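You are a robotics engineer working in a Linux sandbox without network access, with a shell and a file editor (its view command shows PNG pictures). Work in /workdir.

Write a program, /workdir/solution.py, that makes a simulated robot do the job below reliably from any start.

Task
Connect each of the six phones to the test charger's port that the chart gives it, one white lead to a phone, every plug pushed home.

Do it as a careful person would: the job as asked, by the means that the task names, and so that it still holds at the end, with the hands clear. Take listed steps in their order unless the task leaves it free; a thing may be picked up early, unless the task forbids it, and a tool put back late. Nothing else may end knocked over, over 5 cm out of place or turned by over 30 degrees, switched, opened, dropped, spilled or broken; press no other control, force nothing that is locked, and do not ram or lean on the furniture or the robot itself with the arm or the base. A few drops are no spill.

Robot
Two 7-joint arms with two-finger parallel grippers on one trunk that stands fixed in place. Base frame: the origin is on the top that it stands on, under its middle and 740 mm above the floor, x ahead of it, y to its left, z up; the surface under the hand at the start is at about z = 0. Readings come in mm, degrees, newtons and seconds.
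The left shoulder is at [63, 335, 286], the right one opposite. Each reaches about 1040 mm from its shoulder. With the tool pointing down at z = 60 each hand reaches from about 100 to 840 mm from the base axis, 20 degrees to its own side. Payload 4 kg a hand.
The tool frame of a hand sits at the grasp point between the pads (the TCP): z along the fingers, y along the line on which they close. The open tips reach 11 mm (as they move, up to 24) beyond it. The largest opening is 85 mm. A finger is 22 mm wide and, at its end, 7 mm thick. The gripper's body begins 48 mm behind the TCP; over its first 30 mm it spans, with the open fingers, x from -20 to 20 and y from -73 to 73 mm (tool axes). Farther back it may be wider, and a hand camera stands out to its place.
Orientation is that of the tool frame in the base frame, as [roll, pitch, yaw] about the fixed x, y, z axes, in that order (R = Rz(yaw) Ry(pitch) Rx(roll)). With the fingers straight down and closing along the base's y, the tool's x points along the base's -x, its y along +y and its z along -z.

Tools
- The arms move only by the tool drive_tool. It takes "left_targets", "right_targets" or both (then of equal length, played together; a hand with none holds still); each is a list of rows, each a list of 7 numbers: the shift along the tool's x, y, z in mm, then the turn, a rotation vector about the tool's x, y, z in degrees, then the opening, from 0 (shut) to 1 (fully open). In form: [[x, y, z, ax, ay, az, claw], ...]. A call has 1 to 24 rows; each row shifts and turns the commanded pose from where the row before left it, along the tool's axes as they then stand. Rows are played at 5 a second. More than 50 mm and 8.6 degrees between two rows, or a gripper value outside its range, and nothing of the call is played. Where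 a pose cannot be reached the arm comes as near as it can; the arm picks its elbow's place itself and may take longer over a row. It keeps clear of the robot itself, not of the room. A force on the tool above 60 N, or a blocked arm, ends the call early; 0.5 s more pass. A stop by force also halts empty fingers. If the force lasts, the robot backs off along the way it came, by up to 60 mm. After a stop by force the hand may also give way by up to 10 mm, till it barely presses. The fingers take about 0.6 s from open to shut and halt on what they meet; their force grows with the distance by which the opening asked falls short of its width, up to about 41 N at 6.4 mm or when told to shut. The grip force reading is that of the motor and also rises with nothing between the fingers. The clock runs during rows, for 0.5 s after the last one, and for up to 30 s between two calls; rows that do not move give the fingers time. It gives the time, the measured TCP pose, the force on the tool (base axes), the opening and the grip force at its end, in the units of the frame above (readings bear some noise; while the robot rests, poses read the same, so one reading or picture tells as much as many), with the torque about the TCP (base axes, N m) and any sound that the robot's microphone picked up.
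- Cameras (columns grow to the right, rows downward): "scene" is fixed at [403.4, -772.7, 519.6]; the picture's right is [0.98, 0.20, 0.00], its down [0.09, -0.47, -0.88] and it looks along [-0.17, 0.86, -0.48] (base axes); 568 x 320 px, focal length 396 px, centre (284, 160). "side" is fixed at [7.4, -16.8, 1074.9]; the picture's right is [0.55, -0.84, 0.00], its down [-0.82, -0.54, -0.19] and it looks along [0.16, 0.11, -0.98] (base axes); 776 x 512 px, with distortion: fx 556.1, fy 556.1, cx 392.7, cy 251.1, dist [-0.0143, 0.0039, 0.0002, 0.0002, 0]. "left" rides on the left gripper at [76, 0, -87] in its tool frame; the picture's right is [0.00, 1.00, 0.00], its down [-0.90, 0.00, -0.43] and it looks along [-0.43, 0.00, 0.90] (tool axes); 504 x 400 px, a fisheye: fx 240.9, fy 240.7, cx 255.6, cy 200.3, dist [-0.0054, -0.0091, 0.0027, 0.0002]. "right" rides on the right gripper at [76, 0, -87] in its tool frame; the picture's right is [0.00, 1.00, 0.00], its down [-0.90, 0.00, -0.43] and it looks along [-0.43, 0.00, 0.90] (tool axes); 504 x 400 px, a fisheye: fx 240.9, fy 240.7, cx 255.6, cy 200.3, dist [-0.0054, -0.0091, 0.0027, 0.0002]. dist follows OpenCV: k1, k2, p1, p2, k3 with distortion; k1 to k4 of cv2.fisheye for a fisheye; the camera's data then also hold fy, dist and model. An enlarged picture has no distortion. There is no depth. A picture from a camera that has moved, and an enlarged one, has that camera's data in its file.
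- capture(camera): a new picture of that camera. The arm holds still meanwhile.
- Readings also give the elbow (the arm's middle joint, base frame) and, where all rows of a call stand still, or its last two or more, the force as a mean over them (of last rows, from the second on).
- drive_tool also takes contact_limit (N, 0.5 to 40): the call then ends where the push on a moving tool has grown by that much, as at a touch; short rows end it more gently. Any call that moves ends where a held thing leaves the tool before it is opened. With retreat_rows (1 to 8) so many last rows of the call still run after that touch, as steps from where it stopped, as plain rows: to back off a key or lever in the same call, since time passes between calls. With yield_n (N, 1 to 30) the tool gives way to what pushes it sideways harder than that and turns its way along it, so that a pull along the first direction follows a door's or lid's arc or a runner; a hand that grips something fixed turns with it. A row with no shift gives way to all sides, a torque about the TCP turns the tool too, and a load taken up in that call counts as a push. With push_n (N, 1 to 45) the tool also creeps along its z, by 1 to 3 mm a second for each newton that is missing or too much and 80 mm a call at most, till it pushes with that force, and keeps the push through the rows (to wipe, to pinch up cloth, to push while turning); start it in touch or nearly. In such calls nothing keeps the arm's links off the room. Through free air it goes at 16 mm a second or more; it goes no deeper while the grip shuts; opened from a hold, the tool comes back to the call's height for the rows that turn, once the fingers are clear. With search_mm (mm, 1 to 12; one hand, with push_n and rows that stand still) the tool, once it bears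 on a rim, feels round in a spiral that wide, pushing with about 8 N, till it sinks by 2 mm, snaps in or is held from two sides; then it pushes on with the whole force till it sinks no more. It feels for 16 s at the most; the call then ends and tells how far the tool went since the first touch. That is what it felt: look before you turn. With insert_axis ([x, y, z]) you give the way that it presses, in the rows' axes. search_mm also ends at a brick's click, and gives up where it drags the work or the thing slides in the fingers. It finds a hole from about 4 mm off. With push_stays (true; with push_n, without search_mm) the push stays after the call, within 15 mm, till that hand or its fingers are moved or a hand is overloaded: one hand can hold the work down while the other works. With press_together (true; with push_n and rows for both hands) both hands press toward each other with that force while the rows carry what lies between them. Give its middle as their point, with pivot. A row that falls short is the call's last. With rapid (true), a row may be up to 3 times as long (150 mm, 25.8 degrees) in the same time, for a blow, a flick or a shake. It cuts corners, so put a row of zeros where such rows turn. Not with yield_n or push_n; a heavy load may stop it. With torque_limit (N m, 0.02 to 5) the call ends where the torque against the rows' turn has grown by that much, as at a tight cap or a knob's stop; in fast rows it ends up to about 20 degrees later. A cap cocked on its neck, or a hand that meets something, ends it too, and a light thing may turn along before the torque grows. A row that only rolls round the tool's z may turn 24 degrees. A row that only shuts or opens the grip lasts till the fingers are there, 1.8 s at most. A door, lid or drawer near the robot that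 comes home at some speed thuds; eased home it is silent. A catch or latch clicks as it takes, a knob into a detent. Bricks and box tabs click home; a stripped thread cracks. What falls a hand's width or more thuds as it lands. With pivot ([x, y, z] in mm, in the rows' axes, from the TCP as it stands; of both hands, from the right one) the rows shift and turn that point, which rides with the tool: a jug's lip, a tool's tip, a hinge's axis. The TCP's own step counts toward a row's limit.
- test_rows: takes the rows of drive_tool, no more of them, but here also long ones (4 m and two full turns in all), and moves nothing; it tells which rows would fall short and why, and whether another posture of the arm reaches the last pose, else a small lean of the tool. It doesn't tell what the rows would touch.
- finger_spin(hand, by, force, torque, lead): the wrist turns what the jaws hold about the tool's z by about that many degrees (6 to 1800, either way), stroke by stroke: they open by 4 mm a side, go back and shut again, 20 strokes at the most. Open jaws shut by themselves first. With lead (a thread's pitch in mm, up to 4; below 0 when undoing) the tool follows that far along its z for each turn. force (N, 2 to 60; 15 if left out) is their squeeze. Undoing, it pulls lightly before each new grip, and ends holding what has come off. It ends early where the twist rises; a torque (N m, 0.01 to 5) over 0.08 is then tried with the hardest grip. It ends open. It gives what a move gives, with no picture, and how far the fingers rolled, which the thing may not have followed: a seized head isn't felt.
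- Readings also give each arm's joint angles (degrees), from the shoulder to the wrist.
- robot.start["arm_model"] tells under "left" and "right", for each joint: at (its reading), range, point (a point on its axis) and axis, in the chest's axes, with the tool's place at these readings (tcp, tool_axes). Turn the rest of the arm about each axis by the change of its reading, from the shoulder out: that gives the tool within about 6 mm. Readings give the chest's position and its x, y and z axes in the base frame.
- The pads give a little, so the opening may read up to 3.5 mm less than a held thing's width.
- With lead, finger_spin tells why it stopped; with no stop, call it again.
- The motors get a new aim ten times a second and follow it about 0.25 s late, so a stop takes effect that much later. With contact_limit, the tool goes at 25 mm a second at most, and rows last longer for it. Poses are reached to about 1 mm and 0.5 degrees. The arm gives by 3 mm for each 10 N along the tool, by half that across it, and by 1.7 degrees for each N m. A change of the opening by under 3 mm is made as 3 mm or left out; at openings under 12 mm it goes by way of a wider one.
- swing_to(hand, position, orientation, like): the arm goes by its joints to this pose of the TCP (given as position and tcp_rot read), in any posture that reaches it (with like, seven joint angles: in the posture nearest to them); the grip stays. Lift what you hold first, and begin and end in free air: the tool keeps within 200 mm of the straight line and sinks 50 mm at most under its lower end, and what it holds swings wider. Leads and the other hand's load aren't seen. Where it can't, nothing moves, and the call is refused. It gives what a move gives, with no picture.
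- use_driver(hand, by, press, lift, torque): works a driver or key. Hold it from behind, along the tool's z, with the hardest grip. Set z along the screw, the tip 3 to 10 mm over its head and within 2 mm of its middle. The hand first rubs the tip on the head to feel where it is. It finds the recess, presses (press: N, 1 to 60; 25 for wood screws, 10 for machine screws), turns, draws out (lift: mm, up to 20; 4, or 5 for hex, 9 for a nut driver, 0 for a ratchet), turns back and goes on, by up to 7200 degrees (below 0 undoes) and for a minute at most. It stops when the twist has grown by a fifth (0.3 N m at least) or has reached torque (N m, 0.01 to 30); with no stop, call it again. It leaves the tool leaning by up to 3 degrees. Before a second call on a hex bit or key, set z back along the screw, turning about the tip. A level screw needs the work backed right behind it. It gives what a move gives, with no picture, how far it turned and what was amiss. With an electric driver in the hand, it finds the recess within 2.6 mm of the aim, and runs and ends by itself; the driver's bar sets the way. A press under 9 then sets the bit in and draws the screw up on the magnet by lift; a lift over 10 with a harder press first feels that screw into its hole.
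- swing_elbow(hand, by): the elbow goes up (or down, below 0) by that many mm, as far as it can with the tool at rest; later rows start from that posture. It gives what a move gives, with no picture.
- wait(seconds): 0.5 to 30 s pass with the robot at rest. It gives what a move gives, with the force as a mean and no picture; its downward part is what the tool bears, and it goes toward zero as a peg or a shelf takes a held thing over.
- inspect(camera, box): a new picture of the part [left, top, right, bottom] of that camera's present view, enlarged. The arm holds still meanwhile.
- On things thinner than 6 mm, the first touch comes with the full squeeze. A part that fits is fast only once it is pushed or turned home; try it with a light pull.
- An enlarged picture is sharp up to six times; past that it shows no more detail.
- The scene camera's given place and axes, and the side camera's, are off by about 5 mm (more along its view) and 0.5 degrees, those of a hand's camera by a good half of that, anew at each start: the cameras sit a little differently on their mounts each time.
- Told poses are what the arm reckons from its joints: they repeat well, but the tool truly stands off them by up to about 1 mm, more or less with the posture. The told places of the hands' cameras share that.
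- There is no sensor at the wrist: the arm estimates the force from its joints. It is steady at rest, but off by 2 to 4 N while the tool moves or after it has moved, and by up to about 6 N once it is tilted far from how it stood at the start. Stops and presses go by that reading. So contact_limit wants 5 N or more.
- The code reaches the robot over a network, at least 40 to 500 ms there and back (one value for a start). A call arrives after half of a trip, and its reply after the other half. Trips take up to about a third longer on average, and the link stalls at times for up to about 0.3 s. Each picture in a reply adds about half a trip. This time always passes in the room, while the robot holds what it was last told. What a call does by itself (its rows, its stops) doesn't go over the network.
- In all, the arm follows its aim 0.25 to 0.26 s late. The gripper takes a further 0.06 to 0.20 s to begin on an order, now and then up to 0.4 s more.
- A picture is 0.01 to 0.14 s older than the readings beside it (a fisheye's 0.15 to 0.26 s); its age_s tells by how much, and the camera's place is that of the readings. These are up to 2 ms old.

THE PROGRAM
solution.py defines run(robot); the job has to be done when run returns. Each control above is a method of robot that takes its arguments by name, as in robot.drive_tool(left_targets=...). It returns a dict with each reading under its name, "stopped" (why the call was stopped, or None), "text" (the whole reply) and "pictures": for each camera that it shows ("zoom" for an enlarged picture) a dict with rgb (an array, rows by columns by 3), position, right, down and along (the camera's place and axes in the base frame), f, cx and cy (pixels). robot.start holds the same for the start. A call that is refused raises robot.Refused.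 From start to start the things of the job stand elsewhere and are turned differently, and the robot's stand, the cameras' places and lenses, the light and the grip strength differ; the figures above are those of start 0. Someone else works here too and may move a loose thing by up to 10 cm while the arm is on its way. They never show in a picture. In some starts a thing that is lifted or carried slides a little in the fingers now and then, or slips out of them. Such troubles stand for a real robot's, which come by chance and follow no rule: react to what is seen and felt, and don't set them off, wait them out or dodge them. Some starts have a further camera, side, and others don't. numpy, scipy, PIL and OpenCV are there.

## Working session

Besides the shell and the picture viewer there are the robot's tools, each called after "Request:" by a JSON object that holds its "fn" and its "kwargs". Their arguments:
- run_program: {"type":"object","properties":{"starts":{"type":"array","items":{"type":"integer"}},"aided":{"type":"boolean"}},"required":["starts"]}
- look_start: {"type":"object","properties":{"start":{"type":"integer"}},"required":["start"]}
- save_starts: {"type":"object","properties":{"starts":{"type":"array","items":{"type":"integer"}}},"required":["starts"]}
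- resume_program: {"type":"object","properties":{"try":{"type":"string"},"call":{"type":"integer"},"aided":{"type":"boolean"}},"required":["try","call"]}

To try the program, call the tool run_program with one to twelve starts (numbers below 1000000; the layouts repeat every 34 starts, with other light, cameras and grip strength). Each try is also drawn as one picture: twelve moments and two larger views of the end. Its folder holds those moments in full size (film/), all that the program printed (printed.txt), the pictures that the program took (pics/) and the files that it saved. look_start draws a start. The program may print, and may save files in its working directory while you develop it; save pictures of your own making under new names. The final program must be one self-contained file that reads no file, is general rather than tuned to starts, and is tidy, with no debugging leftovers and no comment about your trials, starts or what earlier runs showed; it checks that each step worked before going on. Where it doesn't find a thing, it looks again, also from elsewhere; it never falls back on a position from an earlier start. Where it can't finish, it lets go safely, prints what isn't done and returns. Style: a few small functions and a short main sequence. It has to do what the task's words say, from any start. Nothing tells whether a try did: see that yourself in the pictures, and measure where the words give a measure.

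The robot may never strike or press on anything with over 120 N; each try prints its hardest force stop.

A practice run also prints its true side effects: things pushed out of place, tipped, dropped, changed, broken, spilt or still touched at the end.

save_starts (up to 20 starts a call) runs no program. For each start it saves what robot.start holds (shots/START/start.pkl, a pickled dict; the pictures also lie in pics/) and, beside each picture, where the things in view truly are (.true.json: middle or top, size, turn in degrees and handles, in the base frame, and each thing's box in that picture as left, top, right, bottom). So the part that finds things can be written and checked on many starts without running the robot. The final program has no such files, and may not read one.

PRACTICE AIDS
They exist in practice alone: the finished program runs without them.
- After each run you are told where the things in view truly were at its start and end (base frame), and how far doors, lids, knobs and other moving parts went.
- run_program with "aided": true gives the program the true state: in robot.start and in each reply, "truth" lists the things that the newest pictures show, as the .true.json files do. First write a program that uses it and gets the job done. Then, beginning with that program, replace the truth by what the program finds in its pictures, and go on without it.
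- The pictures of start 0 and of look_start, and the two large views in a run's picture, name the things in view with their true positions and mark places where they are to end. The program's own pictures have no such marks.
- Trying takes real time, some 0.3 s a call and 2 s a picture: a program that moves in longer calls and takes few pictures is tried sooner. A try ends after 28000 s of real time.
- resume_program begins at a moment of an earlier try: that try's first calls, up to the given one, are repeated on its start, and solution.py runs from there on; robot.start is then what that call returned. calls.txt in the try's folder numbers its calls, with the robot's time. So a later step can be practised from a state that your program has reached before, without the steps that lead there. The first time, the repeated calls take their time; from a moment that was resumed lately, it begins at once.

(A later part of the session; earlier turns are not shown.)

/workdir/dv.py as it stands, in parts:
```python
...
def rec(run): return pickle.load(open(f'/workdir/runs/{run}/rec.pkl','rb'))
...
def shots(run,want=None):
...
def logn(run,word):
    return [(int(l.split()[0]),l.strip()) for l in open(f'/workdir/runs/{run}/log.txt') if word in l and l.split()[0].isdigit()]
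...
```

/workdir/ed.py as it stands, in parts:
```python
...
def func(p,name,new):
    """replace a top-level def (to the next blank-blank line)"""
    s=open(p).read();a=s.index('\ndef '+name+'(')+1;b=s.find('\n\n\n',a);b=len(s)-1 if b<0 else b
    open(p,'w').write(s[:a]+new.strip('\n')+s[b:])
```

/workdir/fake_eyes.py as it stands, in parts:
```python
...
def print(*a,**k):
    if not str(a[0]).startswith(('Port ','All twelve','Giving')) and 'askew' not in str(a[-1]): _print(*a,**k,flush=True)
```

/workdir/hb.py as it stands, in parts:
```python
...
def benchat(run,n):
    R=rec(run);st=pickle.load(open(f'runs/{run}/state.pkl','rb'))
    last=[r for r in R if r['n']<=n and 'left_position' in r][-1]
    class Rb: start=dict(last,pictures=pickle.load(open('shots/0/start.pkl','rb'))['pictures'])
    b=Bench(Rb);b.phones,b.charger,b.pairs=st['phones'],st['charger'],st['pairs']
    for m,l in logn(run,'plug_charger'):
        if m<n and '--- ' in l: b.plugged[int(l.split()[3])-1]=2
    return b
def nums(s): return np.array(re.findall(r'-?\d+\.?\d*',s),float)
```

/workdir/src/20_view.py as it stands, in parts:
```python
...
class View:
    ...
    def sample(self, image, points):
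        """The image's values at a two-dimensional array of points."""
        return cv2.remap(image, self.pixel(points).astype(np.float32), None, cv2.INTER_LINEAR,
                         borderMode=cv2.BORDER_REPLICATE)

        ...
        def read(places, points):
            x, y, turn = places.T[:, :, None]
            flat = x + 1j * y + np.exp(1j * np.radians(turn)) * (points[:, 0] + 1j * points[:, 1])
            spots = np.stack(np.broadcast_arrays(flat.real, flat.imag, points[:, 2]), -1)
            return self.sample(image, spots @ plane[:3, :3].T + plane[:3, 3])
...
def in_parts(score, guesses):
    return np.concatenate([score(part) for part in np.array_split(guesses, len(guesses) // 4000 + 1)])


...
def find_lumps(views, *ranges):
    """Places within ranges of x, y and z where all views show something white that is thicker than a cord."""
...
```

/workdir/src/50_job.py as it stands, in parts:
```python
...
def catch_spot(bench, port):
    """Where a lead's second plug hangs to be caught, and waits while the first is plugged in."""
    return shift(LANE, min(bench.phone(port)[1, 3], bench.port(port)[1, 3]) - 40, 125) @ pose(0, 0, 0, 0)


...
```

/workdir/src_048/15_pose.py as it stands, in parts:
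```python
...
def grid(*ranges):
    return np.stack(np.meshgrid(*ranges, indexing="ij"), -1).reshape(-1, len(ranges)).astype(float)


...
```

Request:
{"fn": "run_program", "kwargs": {"starts": [0,1,2,3,5,10,11,13,17,22], "aided": true}}

```text
start 0: the program ran to its end; ended at 334 s after 137 calls; force stops 0; side effects: none; picture: runs/050_start0/film.png
truly, at the start (base frame, mm): white charging lead middle [184.0, 283.0, 2.0]; charging lead plug middle [154.0, 182.0, 4.0], turned -16.0 degrees; charging lead plug middle [194.0, 170.0, 4.0], turned -16.0 degrees; white charging lead middle [239.0, 362.0, 2.0]; charging lead plug middle [210.0, 256.0, 4.0], turned -4.0 degrees; charging lead plug middle [252.0, 252.0, 4.0], turned -4.0 degrees; white charging lead middle [379.0, 320.0, 2.0]; charging lead plug middle [306.0, 240.0, 4.0], turned -34.0 degrees; charging lead plug middle [341.0, 216.0, 4.0], turned -34.0 degrees; white charging lead middle [82.0, -174.0, 2.0]; charging lead plug middle [97.0, -65.0, 4.0], turned -19.0 degrees; charging lead plug middle [136.0, -79.0, 4.0], turned -19.0 degrees; white charging lead middle [217.0, -187.0, 2.0]; charging lead plug middle [185.0, -81.0, 4.0], turned 6.0 degrees; charging lead plug middle [227.0, -77.0, 4.0], turned 6.0 degrees; white charging lead middle [315.0, -290.0, 2.0]
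truly, at the end (base frame, mm): white charging lead middle [184.0, 283.0, 2.0]; charging lead plug middle [154.0, 182.0, 4.0], turned -16.0 degrees; charging lead plug middle [194.0, 170.0, 4.0], turned -16.0 degrees; white charging lead middle [238.0, 362.0, 2.0]; charging lead plug middle [210.0, 256.0, 4.0], turned -4.0 degrees; charging lead plug middle [246.0, 253.0, 4.0], turned -5.0 degrees; white charging lead middle [345.0, 135.0, 91.0]; charging lead plug middle [289.0, 11.0, 18.0], turned -80.0 degrees; charging lead plug middle [417.0, 165.0, 159.0], turned 90.0 degrees; white charging lead middle [82.0, -174.0, 2.0]; charging lead plug middle [97.0, -65.0, 4.0], turned -19.0 degrees; charging lead plug middle [136.0, -79.0, 4.0], turned -19.0 degrees; white charging lead middle [217.0, -187.0, 2.0]; charging lead plug middle [185.0, -81.0, 4.0], turned 6.0 degrees; charging lead plug middle [227.0, -77.0, 4.0], turned 6.0 degrees; white charging lead middle [315.0, -290.0, 2.0]

start 1: the program ran to its end; ended at 507 s after 201 calls; force stops 0; side effects: none; picture: runs/050_start1/film.png
truly, at the start (base frame, mm): white charging lead middle [167.0, 331.0, 2.0]; charging lead plug middle [169.0, 221.0, 4.0], turned 12.0 degrees; charging lead plug middle [210.0, 229.0, 4.0], turned 12.0 degrees; white charging lead middle [255.0, 413.0, 2.0]; charging lead plug middle [278.0, 306.0, 4.0], turned 23.0 degrees; charging lead plug middle [317.0, 322.0, 4.0], turned 23.0 degrees; white charging lead middle [420.0, 435.0, 2.0]; charging lead plug middle [384.0, 332.0, 4.0], turned -8.0 degrees; charging lead plug middle [426.0, 326.0, 4.0], turned -8.0 degrees; white charging lead middle [193.0, -71.0, 4.0]; charging lead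 plug middle [155.0, 35.0, 4.0], turned 1.0 degrees; charging lead plug middle [197.0, 36.0, 4.0], turned 1.0 degrees; white charging lead middle [223.0, -151.0, 2.0]; charging lead plug middle [157.0, -62.0, 4.0], turned 26.0 degrees; charging lead plug middle [195.0, -44.0, 4.0], turned 26.0 degrees; white charging lead middle [385.0, -246.0, 2.0]
truly, at the end (base frame, mm): white charging lead middle [166.0, 330.0, 2.0]; charging lead plug middle [166.0, 220.0, 4.0], turned 13.0 degrees; charging lead plug middle [210.0, 229.0, 4.0], turned 12.0 degrees; white charging lead middle [255.0, 413.0, 2.0]; charging lead plug middle [278.0, 306.0, 4.0], turned 23.0 degrees; charging lead plug middle [307.0, 319.0, 4.0], turned 16.0 degrees; white charging lead middle [402.0, 48.0, 42.0]; charging lead plug middle [321.0, -74.0, 10.0], turned 152.0 degrees; charging lead plug middle [391.0, 208.0, 52.0], turned -100.0 degrees; white charging lead middle [193.0, -71.0, 4.0]; charging lead plug middle [155.0, 35.0, 4.0], turned 1.0 degrees; charging lead plug middle [197.0, 36.0, 4.0], turned 1.0 degrees; white charging lead middle [223.0, -151.0, 2.0]; charging lead plug middle [157.0, -62.0, 4.0], turned 26.0 degrees; charging lead plug middle [195.0, -44.0, 4.0], turned 26.0 degrees; white charging lead middle [385.0, -246.0, 2.0]

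start 2: the program ran to its end; ended at 307 s after 128 calls; force stops 0; side effects: none; picture: runs/050_start2/film.png
truly, at the start (base frame, mm): white charging lead middle [63.0, 153.0, 2.0]; charging lead plug middle [89.0, 46.0, 4.0], turned 25.0 degrees; charging lead plug middle [127.0, 64.0, 4.0], turned 25.0 degrees; white charging lead middle [266.0, 251.0, 2.0]; charging lead plug middle [223.0, 147.0, 4.0], turned -12.0 degrees; charging lead plug middle [264.0, 143.0, 4.0], turned -9.0 degrees; white charging lead middle [331.0, 276.0, 2.0]; charging lead plug middle [309.0, 171.0, 4.0], turned 1.0 degrees; charging lead plug middle [350.0, 167.0, 4.0], turned 5.0 degrees; white charging lead middle [167.0, -179.0, 3.0]; charging lead plug middle [92.0, -98.0, 4.0], turned 32.0 degrees; charging lead plug middle [128.0, -75.0, 4.0], turned 31.0 degrees; white charging lead middle [213.0, -222.0, 3.0]; charging lead plug middle [188.0, -115.0, 4.0], turned 3.0 degrees; charging lead plug middle [230.0, -113.0, 4.0], turned 3.0 degrees; white charging lead middle [418.0, -300.0, 2.0]
truly, at the end (base frame, mm): white charging lead middle [63.0, 153.0, 2.0]; charging lead plug middle [89.0, 46.0, 4.0], turned 25.0 degrees; charging lead plug middle [127.0, 64.0, 4.0], turned 25.0 degrees; white charging lead middle [266.0, 251.0, 2.0]; charging lead plug middle [223.0, 147.0, 4.0], turned -12.0 degrees; charging lead plug middle [264.0, 143.0, 4.0], turned -9.0 degrees; white charging lead middle [373.0, 135.0, 81.0]; charging lead plug middle [237.0, 109.0, 8.0], turned 162.0 degrees; charging lead plug middle [467.0, 115.0, 159.0], turned 89.0 degrees; white charging lead middle [167.0, -179.0, 3.0]; charging lead plug middle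 [92.0, -98.0, 4.0], turned 32.0 degrees; charging lead plug middle [128.0, -75.0, 4.0], turned 31.0 degrees; white charging lead middle [213.0, -222.0, 3.0]; charging lead plug middle [188.0, -115.0, 4.0], turned 3.0 degrees; charging lead plug middle [230.0, -113.0, 4.0], turned 3.0 degrees; white charging lead middle [418.0, -300.0, 2.0]

start 3: the program ran to its end; ended at 451 s after 164 calls; force stops 0; side effects: none; picture: runs/050_start3/film.png
truly, at the start (base frame, mm): white charging lead middle [101.0, 597.0, 2.0]; charging lead plug middle [131.0, 491.0, 4.0], turned 27.0 degrees; charging lead plug middle [169.0, 510.0, 4.0], turned 27.0 degrees; white charging lead middle [246.0, 672.0, 2.0]; charging lead plug middle [189.0, 578.0, 4.0], turned -21.0 degrees; charging lead plug middle [228.0, 563.0, 4.0], turned -21.0 degrees; white charging lead middle [344.0, 715.0, 2.0]; charging lead plug middle [386.0, 613.0, 4.0], turned 33.0 degrees; charging lead plug middle [421.0, 636.0, 4.0], turned 33.0 degrees; white charging lead middle [76.0, 140.0, 2.0]; charging lead plug middle [126.0, 239.0, 4.0], turned -38.0 degrees; charging lead plug middle [159.0, 213.0, 4.0], turned -38.0 degrees; white charging lead middle [251.0, 88.0, 2.0]; charging lead plug middle [268.0, 197.0, 4.0], turned -20.0 degrees; charging lead plug middle [307.0, 183.0, 4.0], turned -20.0 degrees; white charging lead middle [393.0, 84.0, 2.0]
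truly, at the end (base frame, mm): white charging lead middle [106.0, 596.0, 2.0]; charging lead plug middle [157.0, 500.0, 4.0], turned 36.0 degrees; charging lead plug middle [169.0, 510.0, 4.0], turned 27.0 degrees; white charging lead middle [246.0, 672.0, 2.0]; charging lead plug middle [185.0, 579.0, 4.0], turned -23.0 degrees; charging lead plug middle [228.0, 563.0, 4.0], turned -21.0 degrees; white charging lead middle [424.0, 564.0, 99.0]; charging lead plug middle [341.0, 481.0, 48.0], turned -97.0 degrees; charging lead plug middle [467.0, 515.0, 159.0], turned 89.0 degrees; white charging lead middle [76.0, 140.0, 2.0]; charging lead plug middle [126.0, 239.0, 4.0], turned -38.0 degrees; charging lead plug middle [159.0, 213.0, 4.0], turned -38.0 degrees; white charging lead middle [251.0, 88.0, 2.0]; charging lead plug middle [268.0, 197.0, 4.0], turned -20.0 degrees; charging lead plug middle [307.0, 183.0, 4.0], turned -20.0 degrees; white charging lead middle [393.0, 84.0, 2.0]

start 5: the program ran to its end; ended at 332 s after 134 calls; force stops 0; side effects: none; picture: runs/050_start5/film.png
truly, at the start (base frame, mm): white charging lead middle [226.0, 240.0, 3.0]; charging lead plug middle [210.0, 144.0, 4.0], turned -19.0 degrees; charging lead plug middle [250.0, 130.0, 4.0], turned -19.0 degrees; white charging lead middle [172.0, 313.0, 2.0]; charging lead plug middle [168.0, 203.0, 4.0], turned 9.0 degrees; charging lead plug middle [210.0, 210.0, 4.0], turned 9.0 degrees; white charging lead middle [275.0, 326.0, 2.0]; charging lead plug middle [287.0, 216.0, 4.0], turned 18.0 degrees; charging lead plug middle [327.0, 229.0, 4.0], turned 18.0 degrees; white charging lead middle [44.0, -187.0, 2.0]; charging lead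 plug middle [83.0, -84.0, 4.0], turned -31.0 degrees; charging lead plug middle [119.0, -106.0, 4.0], turned -31.0 degrees; white charging lead middle [224.0, -204.0, 2.0]; charging lead plug middle [198.0, -97.0, 4.0], turned 3.0 degrees; charging lead plug middle [240.0, -95.0, 4.0], turned 3.0 degrees; white charging lead middle [394.0, -271.0, 2.0]
truly, at the end (base frame, mm): white charging lead middle [245.0, 239.0, 4.0]; charging lead plug middle [221.0, 142.0, 4.0], turned -27.0 degrees; charging lead plug middle [249.0, 131.0, 4.0], turned -29.0 degrees; white charging lead middle [387.0, 173.0, 98.0]; charging lead plug middle [417.0, 165.0, 159.0], turned 92.0 degrees; charging lead plug middle [346.0, 144.0, 51.0], turned 85.0 degrees; white charging lead middle [275.0, 326.0, 2.0]; charging lead plug middle [287.0, 216.0, 4.0], turned 18.0 degrees; charging lead plug middle [327.0, 229.0, 4.0], turned 18.0 degrees; white charging lead middle [44.0, -187.0, 2.0]; charging lead plug middle [83.0, -84.0, 4.0], turned -31.0 degrees; charging lead plug middle [119.0, -106.0, 4.0], turned -31.0 degrees; white charging lead middle [224.0, -204.0, 2.0]; charging lead plug middle [198.0, -97.0, 4.0], turned 3.0 degrees; charging lead plug middle [240.0, -95.0, 4.0], turned 3.0 degrees; white charging lead middle [394.0, -271.0, 2.0]

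start 10: the program ran to its end; ended at 484 s after 174 calls; force stops 0; side effects: none; picture: runs/050_start10/film.png
truly, at the start (base frame, mm): white charging lead middle [204.0, 332.0, 2.0]; charging lead plug middle [185.0, 224.0, 4.0], turned 1.0 degrees; charging lead plug middle [227.0, 224.0, 4.0], turned 1.0 degrees; white charging lead middle [322.0, 395.0, 2.0]; charging lead plug middle [272.0, 296.0, 4.0], turned -15.0 degrees; charging lead plug middle [313.0, 285.0, 4.0], turned -15.0 degrees; white charging lead middle [408.0, 401.0, 2.0]; charging lead plug middle [376.0, 296.0, 4.0], turned -6.0 degrees; charging lead plug middle [418.0, 292.0, 4.0], turned -6.0 degrees; white charging lead middle [95.0, -113.0, 2.0]; charging lead plug middle [92.0, -2.0, 4.0], turned -9.0 degrees; charging lead plug middle [133.0, -9.0, 4.0], turned -9.0 degrees; white charging lead middle [282.0, -85.0, 2.0]; charging lead plug middle [219.0, 3.0, 4.0], turned 29.0 degrees; charging lead plug middle [256.0, 24.0, 4.0], turned 29.0 degrees; white charging lead middle [354.0, -246.0, 3.0]
truly, at the end (base frame, mm): white charging lead middle [204.0, 334.0, 2.0]; charging lead plug middle [185.0, 224.0, 4.0], turned 1.0 degrees; charging lead plug middle [222.0, 228.0, 4.0], turned -4.0 degrees; white charging lead middle [326.0, 134.0, 34.0]; charging lead plug middle [305.0, 246.0, 7.0], turned -18.0 degrees; charging lead plug middle [389.0, 180.0, 51.0], turned 88.0 degrees; white charging lead middle [382.0, 176.0, 86.0]; charging lead plug middle [467.0, 215.0, 159.0], turned 91.0 degrees; charging lead plug middle [231.0, 198.0, 9.0], turned -24.0 degrees; white charging lead middle [95.0, -113.0, 2.0]; charging lead plug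 middle [92.0, -2.0, 4.0], turned -9.0 degrees; charging lead plug middle [133.0, -9.0, 4.0], turned -9.0 degrees; white charging lead middle [282.0, -85.0, 2.0]; charging lead plug middle [219.0, 3.0, 4.0], turned 29.0 degrees; charging lead plug middle [256.0, 24.0, 4.0], turned 29.0 degrees; white charging lead middle [354.0, -246.0, 3.0]

start 11: the program ran to its end; ended at 372 s after 127 calls; force stops 0; side effects: none; picture: runs/050_start11/film.png
truly, at the start (base frame, mm): white charging lead middle [123.0, 542.0, 2.0]; charging lead plug middle [118.0, 432.0, 4.0], turned 8.0 degrees; charging lead plug middle [159.0, 439.0, 4.0], turned 8.0 degrees; white charging lead middle [221.0, 515.0, 2.0]; charging lead plug middle [201.0, 407.0, 4.0], turned 0.0 degrees; charging lead plug middle [243.0, 407.0, 4.0], turned 0.0 degrees; white charging lead middle [427.0, 613.0, 2.0]; charging lead plug middle [372.0, 518.0, 4.0], turned -19.0 degrees; charging lead plug middle [411.0, 504.0, 4.0], turned -19.0 degrees; white charging lead middle [284.0, -54.0, 3.0]; charging lead plug middle [261.0, 47.0, 4.0], turned 0.0 degrees; charging lead plug middle [303.0, 46.0, 4.0], turned 0.0 degrees; white charging lead middle [222.0, 29.0, 2.0]; charging lead plug middle [190.0, 135.0, 4.0], turned 6.0 degrees; charging lead plug middle [232.0, 139.0, 4.0], turned 6.0 degrees; white charging lead middle [389.0, -44.0, 2.0]
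truly, at the end (base frame, mm): white charging lead middle [123.0, 542.0, 2.0]; charging lead plug middle [118.0, 432.0, 4.0], turned 8.0 degrees; charging lead plug middle [159.0, 439.0, 4.0], turned 8.0 degrees; white charging lead middle [221.0, 515.0, 2.0]; charging lead plug middle [201.0, 407.0, 4.0], turned 0.0 degrees; charging lead plug middle [243.0, 407.0, 4.0], turned 0.0 degrees; white charging lead middle [408.0, 308.0, 108.0]; charging lead plug middle [466.0, 414.0, 160.0], turned 91.0 degrees; charging lead plug middle [285.0, 233.0, 14.0], turned -43.0 degrees; white charging lead middle [284.0, -54.0, 3.0]; charging lead plug middle [261.0, 47.0, 4.0], turned 0.0 degrees; charging lead plug middle [303.0, 46.0, 4.0], turned 0.0 degrees; white charging lead middle [222.0, 29.0, 2.0]; charging lead plug middle [190.0, 135.0, 4.0], turned 6.0 degrees; charging lead plug middle [232.0, 139.0, 4.0], turned 6.0 degrees; white charging lead middle [389.0, -44.0, 2.0]

start 13: the program ran to its end; ended at 404 s after 158 calls; force stops 0; side effects: none; picture: runs/050_start13/film.png
truly, at the start (base frame, mm): white charging lead middle [222.0, 432.0, 2.0]; charging lead plug middle [187.0, 327.0, 4.0], turned -7.0 degrees; charging lead plug middle [229.0, 322.0, 4.0], turned -7.0 degrees; white charging lead middle [360.0, 512.0, 3.0]; charging lead plug middle [287.0, 429.0, 4.0], turned -30.0 degrees; charging lead plug middle [323.0, 409.0, 4.0], turned -29.0 degrees; white charging lead middle [419.0, 540.0, 3.0]; charging lead plug middle [381.0, 438.0, 4.0], turned -11.0 degrees; charging lead plug middle [414.0, 430.0, 4.0], turned -12.0 degrees; white charging lead middle [140.0, -121.0, 2.0]; charging lead plug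 middle [188.0, -22.0, 4.0], turned -37.0 degrees; charging lead plug middle [222.0, -47.0, 4.0], turned -37.0 degrees; white charging lead middle [265.0, -7.0, 3.0]; charging lead plug middle [201.0, 84.0, 4.0], turned 24.0 degrees; charging lead plug middle [240.0, 100.0, 4.0], turned 24.0 degrees; white charging lead middle [308.0, -107.0, 2.0]
truly, at the end (base frame, mm): white charging lead middle [222.0, 432.0, 2.0]; charging lead plug middle [187.0, 327.0, 4.0], turned -7.0 degrees; charging lead plug middle [229.0, 322.0, 4.0], turned -7.0 degrees; white charging lead middle [364.0, 506.0, 2.0]; charging lead plug middle [288.0, 427.0, 4.0], turned -38.0 degrees; charging lead plug middle [326.0, 402.0, 4.0], turned -31.0 degrees; white charging lead middle [398.0, 320.0, 97.0]; charging lead plug middle [466.0, 315.0, 159.0], turned 92.0 degrees; charging lead plug middle [421.0, 313.0, 14.0], turned 135.0 degrees; white charging lead middle [140.0, -121.0, 2.0]; charging lead plug middle [188.0, -22.0, 4.0], turned -37.0 degrees; charging lead plug middle [222.0, -47.0, 4.0], turned -37.0 degrees; white charging lead middle [265.0, -7.0, 3.0]; charging lead plug middle [201.0, 84.0, 4.0], turned 24.0 degrees; charging lead plug middle [240.0, 100.0, 4.0], turned 24.0 degrees; white charging lead middle [308.0, -107.0, 2.0]

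start 17: the program ran to its end; ended at 383 s after 151 calls; force stops 0; side effects: none; picture: runs/050_start17/film.png
truly, at the start (base frame, mm): white charging lead middle [214.0, 265.0, 2.0]; charging lead plug middle [196.0, 159.0, 4.0], turned 4.0 degrees; charging lead plug middle [237.0, 156.0, 4.0], turned 0.0 degrees; white charging lead middle [206.0, 370.0, 3.0]; charging lead plug middle [224.0, 261.0, 4.0], turned 22.0 degrees; charging lead plug middle [265.0, 276.0, 4.0], turned 21.0 degrees; white charging lead middle [354.0, 312.0, 2.0]; charging lead plug middle [296.0, 219.0, 4.0], turned -21.0 degrees; charging lead plug middle [335.0, 204.0, 4.0], turned -21.0 degrees; white charging lead middle [96.0, -193.0, 3.0]; charging lead plug middle [139.0, -88.0, 4.0], turned -34.0 degrees; charging lead plug middle [175.0, -118.0, 4.0], turned -30.0 degrees; white charging lead middle [173.0, -113.0, 2.0]; charging lead plug middle [197.0, -8.0, 4.0], turned -26.0 degrees; charging lead plug middle [237.0, -21.0, 4.0], turned -23.0 degrees; white charging lead middle [353.0, -278.0, 2.0]
truly, at the end (base frame, mm): white charging lead middle [215.0, 266.0, 2.0]; charging lead plug middle [196.0, 159.0, 4.0], turned 4.0 degrees; charging lead plug middle [247.0, 157.0, 4.0], turned 8.0 degrees; white charging lead middle [206.0, 370.0, 3.0]; charging lead plug middle [224.0, 261.0, 4.0], turned 22.0 degrees; charging lead plug middle [265.0, 276.0, 4.0], turned 21.0 degrees; white charging lead middle [347.0, 162.0, 98.0]; charging lead plug middle [313.0, 132.0, 51.0], turned -90.0 degrees; charging lead plug middle [417.0, 164.0, 159.0], turned 88.0 degrees; white charging lead middle [96.0, -193.0, 3.0]; charging lead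 plug middle [139.0, -88.0, 4.0], turned -34.0 degrees; charging lead plug middle [175.0, -118.0, 4.0], turned -30.0 degrees; white charging lead middle [173.0, -113.0, 2.0]; charging lead plug middle [197.0, -8.0, 4.0], turned -26.0 degrees; charging lead plug middle [237.0, -21.0, 4.0], turned -23.0 degrees; white charging lead middle [353.0, -278.0, 2.0]

start 22: the program ran to its end; ended at 418 s after 159 calls; force stops 0; side effects: none; picture: runs/050_start22/film.png
truly, at the start (base frame, mm): white charging lead middle [122.0, 441.0, 2.0]; charging lead plug middle [147.0, 333.0, 4.0], turned 24.0 degrees; charging lead plug middle [185.0, 350.0, 4.0], turned 24.0 degrees; white charging lead middle [199.0, 422.0, 2.0]; charging lead plug middle [237.0, 319.0, 4.0], turned 32.0 degrees; charging lead plug middle [273.0, 341.0, 4.0], turned 32.0 degrees; white charging lead middle [357.0, 488.0, 2.0]; charging lead plug middle [369.0, 378.0, 4.0], turned 18.0 degrees; charging lead plug middle [409.0, 391.0, 4.0], turned 18.0 degrees; white charging lead middle [231.0, -91.0, 2.0]; charging lead plug middle [196.0, 13.0, 4.0], turned 8.0 degrees; charging lead plug middle [238.0, 19.0, 4.0], turned 8.0 degrees; white charging lead middle [263.0, -4.0, 2.0]; charging lead plug middle [211.0, 94.0, 4.0], turned -19.0 degrees; charging lead plug middle [250.0, 80.0, 4.0], turned -19.0 degrees; white charging lead middle [356.0, -112.0, 2.0]
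truly, at the end (base frame, mm): white charging lead middle [122.0, 441.0, 2.0]; charging lead plug middle [147.0, 333.0, 4.0], turned 24.0 degrees; charging lead plug middle [185.0, 350.0, 4.0], turned 24.0 degrees; white charging lead middle [197.0, 420.0, 2.0]; charging lead plug middle [237.0, 319.0, 4.0], turned 32.0 degrees; charging lead plug middle [271.0, 340.0, 4.0], turned 39.0 degrees; white charging lead middle [375.0, 353.0, 155.0]; charging lead plug middle [467.0, 315.0, 159.0], turned 90.0 degrees; charging lead plug middle [346.0, 282.0, 51.0], turned -79.0 degrees; white charging lead middle [231.0, -91.0, 2.0]; charging lead plug middle [196.0, 13.0, 4.0], turned 8.0 degrees; charging lead plug middle [238.0, 19.0, 4.0], turned 8.0 degrees; white charging lead middle [263.0, -4.0, 2.0]; charging lead plug middle [211.0, 94.0, 4.0], turned -19.0 degrees; charging lead plug middle [250.0, 80.0, 4.0], turned -19.0 degrees; white charging lead middle [356.0, -112.0, 2.0]
```

```bash
cd /workdir; for s in 0 1 2 3 5 10 11 13 17 22; do echo "== $s"; sed -n '/DROP/,$p' runs/050_start$s/log.txt | grep -E "DROP|regain \(|standing|TROUBLE|closed|pick|drag|Error|held by|pop" | sed 's/regain_second_plug//' | cut -c1-4,10-135 | head -13; done
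```

```text
== 0
 76  DROP 3
 82  regain ([435.0 77.5 -89.1] [434.8 90.7 90.0])
103  standing [256.0 241.1 30.0] [-3.1 -6.3 15.0 -99.8 -3.7 -38.0] [-0.06 -0.98 0.17 252.9 247.4 15.0] 0.59
103  take standing 9 19.40 [0.06 0.98 -0.17 -0.39 -0.13 -0.91 260.3 260.5 31.7]
107  closed left [0.00]
109  TROUBLE 1  the left hand did not get the plug
113  regain ([434.7 65.2 91.8] [435.0 54.4 -88.2])
134  standing [202.0 163.1 30.0] [-6.2 -5.1 15.0 -100.0 -14.1 -51.9] [-0.24 -0.96 0.17 195.8 168.2 15.0] 0.49
134  standing [190.0 -70.9 18.0] [-4.9 11.0 15.0 89.3 -6.6 80.9] [-0.11 0.99 -0.01 185.1 -81.9 3.0] 0.81
134  TROUBLE 1  the second plug is out of reach
== 1
124  DROP 3
131  regain ()
152  standing [409.0 384.8 15.0] [1.26 -10.1 7.1 86.9 -6.9 72.4] [-0.12 0.99 -0.05 410.3 394.9 7.9] 0.76
152  take standing 6 -50.14 [-0.12 0.99 -0.05 0.05 -0.05 -1.00 410.8 384.8 25.8]
156  closed left [13.3]
162  held by left [13.3] [-9.2 0.08 -0.02 1.02 1.28 0.00] 0.48
164  closed right [7.5]
166    ! drive_tool None heard: pop
171  held by right [7.5] [-1.26 0.51 1.6 -0.75 -3.3 90.0] 0.63
174  closed left [13.3]
== 2
 67  DROP 0
 74  regain ([275.2 47.2 238.4])
 78  pick [275.2 47.2 238.4] ([277.4 51.6 235.5]) 0.91 (0 left -12 180 0 0) [-0.00 -0.00 0.00]
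 81  closed left [7.1] [1.30 -0.40 0.30]
 87  held by left [7.1] [-9.0 0.76 0.09 -2.0 -5.7 90.0] 0.39
 89  closed right [0.00]
 91  TROUBLE 1 pass_back the right hand did not get the plug
 97  held by left [7.1] [-6.3 0.60 1.03 2.0 -3.3 90.0] 0.37
 99  closed right [0.00]
101  TROUBLE 1 pass_back the right hand did not get the plug
107  held by left [7.1] [-10.0 0.11 0.12 -2.0 -6.7 90.0] 0.40
109  closed right [0.00]
111  TROUBLE 1 pass_back the right hand did not get the plug
== 3
 96  DROP 3
103  regain ()
124  standing [196.0 569.7 30.0] [-5.5 -5.9 15.0 -83.2 -22.1 72.9] [-0.38 -0.92 -0.11 190.5 575.6 15.0] 0.56
124  take standing 26 -122.15 [0.38 0.92 0.11 -0.27 0.22 -0.94 199.3 581.9 32.1]
128  closed left [0.00]
130  TROUBLE 1  the left hand did not get the plug
134  regain ()
155  standing [145.0 488.7 27.0] [-11.4 -4.2 15.0 -96.0 28.4 -51.4] [0.48 -0.87 0.09 133.6 492.9 12.0] 0.63
155  take standing 7 96.19 [0.40 -0.81 0.42 0.29 -0.33 -0.90 123.5 508.1 28.8]
159  closed left [0.00]
161  TROUBLE 1  the left hand did not get the plug
== 5
 75  DROP 0
 83  regain ([218.3 101.3 222.4])
 87  pick [218.3 101.3 222.4] ([220.9 100.8 217.6]) 0.88 (0 left -12 180 0 0) [-0.00 -0.00 0.00]
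 90  closed left [13.3] [1.50 1.8 1.30]
 96  held by left [13.3] [-6.0 -0.80 -0.75 -2.0 -4.2 0.00] 0.33
 98  closed right [8.1]
105  held by right [7.8] [0.53 -0.08 0.83 0.47 0.77 90.0] 0.63
108  closed left [12.9]
== 10
 65  DROP 0
 72  regain ()
 93  standing [232.0 221.2 30.0] [-3.0 -5.2 15.0 -85.1 -2.5 8.5] [-0.04 -1.00 -0.08 229.0 226.5 15.0] 0.60
 93  take standing 28 -36.36 [0.04 1.00 0.08 -0.37 0.09 -0.93 235.7 235.8 31.7]
 97  closed left [0.00]
 99  TROUBLE 1  the left hand did not get the plug
103  regain ()
124  standing [304.0 275.2 27.0] [0.73 -6.6 15.0 -99.8 -20.3 -40.9] [-0.35 -0.92 0.16 304.7 281.9 12.0] 0.60
124  take standing 4 -0.68 [0.35 0.92 -0.16 -0.18 -0.10 -0.98 311.6 293.8 28.3]
128  closed left [13.3]
134  held by left [13.3] [-7.1 0.59 -6.3 -2.0 -10.0 0.00] 0.41
136  closed right [7.9]
143  held by right [7.6] [-1.9 0.24 -5.9 -1.04 0.02 90.0] 0.65
== 11
 96  DROP 0
105  regain ([287.9 231.8 172.2])
109  pick [287.9 231.8 172.2] ([292.5 232.9 186.4]) 0.87 (900.00 right 0 180.00 0.00 0.00) [-0.00 -0.00 0.00]
112  closed right [14.4] [1.6 -0.40 1.8]
112  drag None 8
117  regain ([288.0 227.7 158.9])
121  pick [288.0 227.7 158.9] ([292.4 231.2 180.2]) 0.88 (900.00 right 0 180.00 0.00 0.00) [-0.00 -0.00 0.00]
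124  closed right [7.6] [1.30 -1.10 0.10]
124  drag None 8
== 13
 96  DROP 3
103  regain ()
124  standing [196.0 325.2 30.0] [-3.8 -1.6 15.0 -87.8 -8.9 -2.9] [-0.15 -0.99 -0.04 192.2 326.8 15.0] 0.52
124  standing [325.0 391.2 27.0] [1.49 -10.9 15.0 -47.0 -24.0 -68.9] [-0.41 -0.67 -0.62 326.5 402.1 12.0] 0.64
124  take standing 42 -61.88 [-0.52 -0.85 0.03 -0.01 -0.02 -1.00 331.1 409.9 35.8]
128  closed left [0.00]
130  TROUBLE 1  the left hand did not get the plug
134  regain ()
155  standing [235.0 319.2 30.0] [-2.8 -1.8 15.0 -97.5 -6.4 -1.18] [-0.11 -0.99 0.13 232.2 321.0 15.0] 0.48
155  standing [421.0 310.2 9.0] [-0.10 -4.5 -3.0 35.4 29.9 -55.9] [0.50 0.50 -0.71 420.9 314.8 12.0] 0.73
155  TROUBLE 1  the second plug is out of reach
== 17
 75  DROP 3
 81  regain ([433.4 79.5 -90.0] [433.4 92.1 90.0])
102  standing [247.0 133.5 15.0] [-1.24 0.88 7.4 -71.4 -4.4 78.1] [-0.08 -0.95 -0.32 245.8 132.6 7.6] 0.73
102  take standing 20 -15.85 [0.08 0.95 0.32 0.05 0.31 -0.95 245.7 137.7 27.3]
106  closed left [14.8]
112  held by left [14.8] [-7.2 -1.50 -0.03 2.0 0.09 7.2] 0.40
114  closed right [7.6]
121  held by right [7.6] [-0.10 -0.16 -2.1 1.43 0.90 90.0] 0.57
124  closed left [12.9]
== 22
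 88  DROP 0
 95  regain ([271.9 284.6 216.2])
 99  pick [271.9 284.6 216.2] ([269.0 283.4 216.7]) 0.95 (900.00 right 0 180.00 0.00 0.00) [-0.00 -0.00 0.00]
102  closed right [12.7] [-0.90 -0.10 0.80]
102  drag ([269.0 133.4 216.7] (0 left -12 180 0 0)) 8
108  regain ([277.1 147.4 236.2])
112  pick [277.1 147.4 236.2] ([275.0 146.3 236.7]) 0.96 (0 left -12 180 0 0) [-0.00 -0.00 0.00]
115  closed left [12.7] [0.90 2.7 2.2]
121  held by left [13.2] [-7.9 -0.43 -3.4 -0.58 -1.8 0.00] 0.44
123  closed right [8.8]
130  held by right [7.6] [0.08 0.17 0.19 -0.97 0.31 90.0] 0.67
133  closed left [12.7]
```

```bash
cd /workdir && cat > e4.py <<'E'
from ed import *
p='src/20_view.py'
func(p,'find_lumps','''def find_lumps(views, known, *ranges):
    """Places within ranges of x, y and z where all views show a new white thing that is thicker than a cord."""
    def treat(image, how, size):
        return cv2.morphologyEx(image, how, cv2.getStructuringElement(cv2.MORPH_ELLIPSE, (size, size)))

    points, scores, found = grid(*(np.arange(low, high, 3) for low, high in ranges)), np.inf, []
    for view in views:
        ground = treat(treat(view.white, cv2.MORPH_CLOSE, 9), cv2.MORPH_OPEN, 19)
        image = np.maximum(treat(view.white, cv2.MORPH_OPEN, 4) - ground, 0)
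        for pixel in view.pixel(np.reshape(known, (-1, 3))):
            cv2.circle(image, pixel.astype(int).tolist(), 13, 0, -1)
        image = cv2.GaussianBlur(image, (0, 0), 1.5)
        scores = np.minimum(scores, in_parts(lambda part: view.sample(image, part[None])[0], points))
    while len(found) < 4 and scores.max() > 0.03:
        found.append(points[scores.argmax()])
        note("lump", found[-1], scores.max())
        scores[np.linalg.norm(points - found[-1], axis=1) < 25] = 0
    return found
''')
E
python3 e4.py; cat > q7.py <<'E'
exec(open('hb.py').read())
import time
def note(*a): print('   ',*a)
for s,n,t in((0,82,(289,11,18)),(0,113,0),(3,103,(341,481,48)),(10,72,(231,198,9)),(13,103,(421,313,14)),(17,81,(246,133,8)),(1,131,(410,395,8))):
    run=f'050_start{s}';R=rec(run);b=benchat(run,n)
    ns=[r['n'] for r in R if r['name']=='capture' and r['n']>n][:3]
    V=shots(run,ns)
    if s==0 and n==82: print(type(V),type(V[0]),V[0].keys() if isinstance(V[0],dict) else '')
    V=[v if isinstance(v,View) else v['view'] if isinstance(v,dict) else v[0] for v in V]
    ly=nums([l for m,l in logn(run,' plugs ') if m<n][-1].split('(')[1]).reshape(-1,3)
    y=catch_spot(b,0)[1,3]+40
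    print(s,t);find_lumps(V,[[*p[:2],4] for p in ly],(100,b.phones[0]-25),(y-220,y+200),(4,110))
E
python3 q7.py 2>&1 | tail -42; grep -n "def shots" -A12 dv.py | head -20
```

```text
<class 'list'> <class '__main__.View'> 
0 (289, 11, 18)
    lump [301.   154.11  31.  ] 0.14887662
    lump [286.     4.11  10.  ] 0.12297344
    lump [391.   283.11   4.  ] 0.082613915
    lump [295.   -91.89  37.  ] 0.076002076
0 0
    lump [304.   154.11  34.  ] 0.14170718
    lump [286.     1.11   7.  ] 0.124494076
    lump [391.   283.11   4.  ] 0.08597941
    lump [298.   -91.89  46.  ] 0.074207105
3 (341, 481, 48)
    lump [442.  362.7 109. ] 0.20501973
    lump [442.  572.7 109. ] 0.18424377
    lump [316.  521.7  37. ] 0.15223786
    lump [361.  278.7  40. ] 0.10275197
10 (231, 198, 9)
    lump [226.   197.24   7.  ] 0.27484936
    lump [442.    74.24 106.  ] 0.20605722
    lump [442.   170.24 106.  ] 0.14375556
    lump [439.   272.24 109.  ] 0.1431386
13 (421, 313, 14)
    lump [418.   307.22  22.  ] 0.22178651
    lump [442.   376.22 109.  ] 0.21556865
    lump [445.   166.22  97.  ] 0.19606926
    lump [340.   307.22  40.  ] 0.1380921
17 (246, 133, 8)
    lump [244.   127.52   4.  ] 0.39795107
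    lump [397.    28.52 109.  ] 0.15777035
    lump [253.   127.52  28.  ] 0.1042128
    lump [364.   190.52  28.  ] 0.09862824
1 (410, 395, 8)
    lump [409.   387.78  13.  ] 0.36920983
    lump [403.   378.78  37.  ] 0.21665797
    lump [427.   339.78 106.  ] 0.17616948
    lump [442.    81.78 109.  ] 0.1725342
19:def shots(run,want=None):
20-    files=sorted((f[:-4] for f in glob.glob(f'/workdir/runs/{run}/pics/*.png') if '/000_' not in f),key=lambda f:int(f.split('/')[-1].split('_')[0]));out=[];last=None;M=mounts(run);k=-1
21-    for r in rec(run):
22-        if 'left_position' in r: last=r
23-        if r['name'] in('capture','inspect') and k+1<len(files):
24-            k+=1
25-            if last is None: continue
26-            h=r['args']['camera'];T={a:toolof(last,a) for a in(LEFT,RIGHT)}
27-            if want is not None and not(want(r) if callable(want) else r['n'] in want): continue
28-            p=loadpic(files[k]);v=View(p,T[h]@M[h] if h in T else camof(p));v.file=files[k]+'.png';v.cam=h;v.T=T;v.r=r;v.last=last;v.run=run;out.append(v)
29-    return out
30-def draw(v,pts,col=(0,255,255),im=None):
31-    im=v.picture['rgb'][...,::-1].copy() if im is None else im
```

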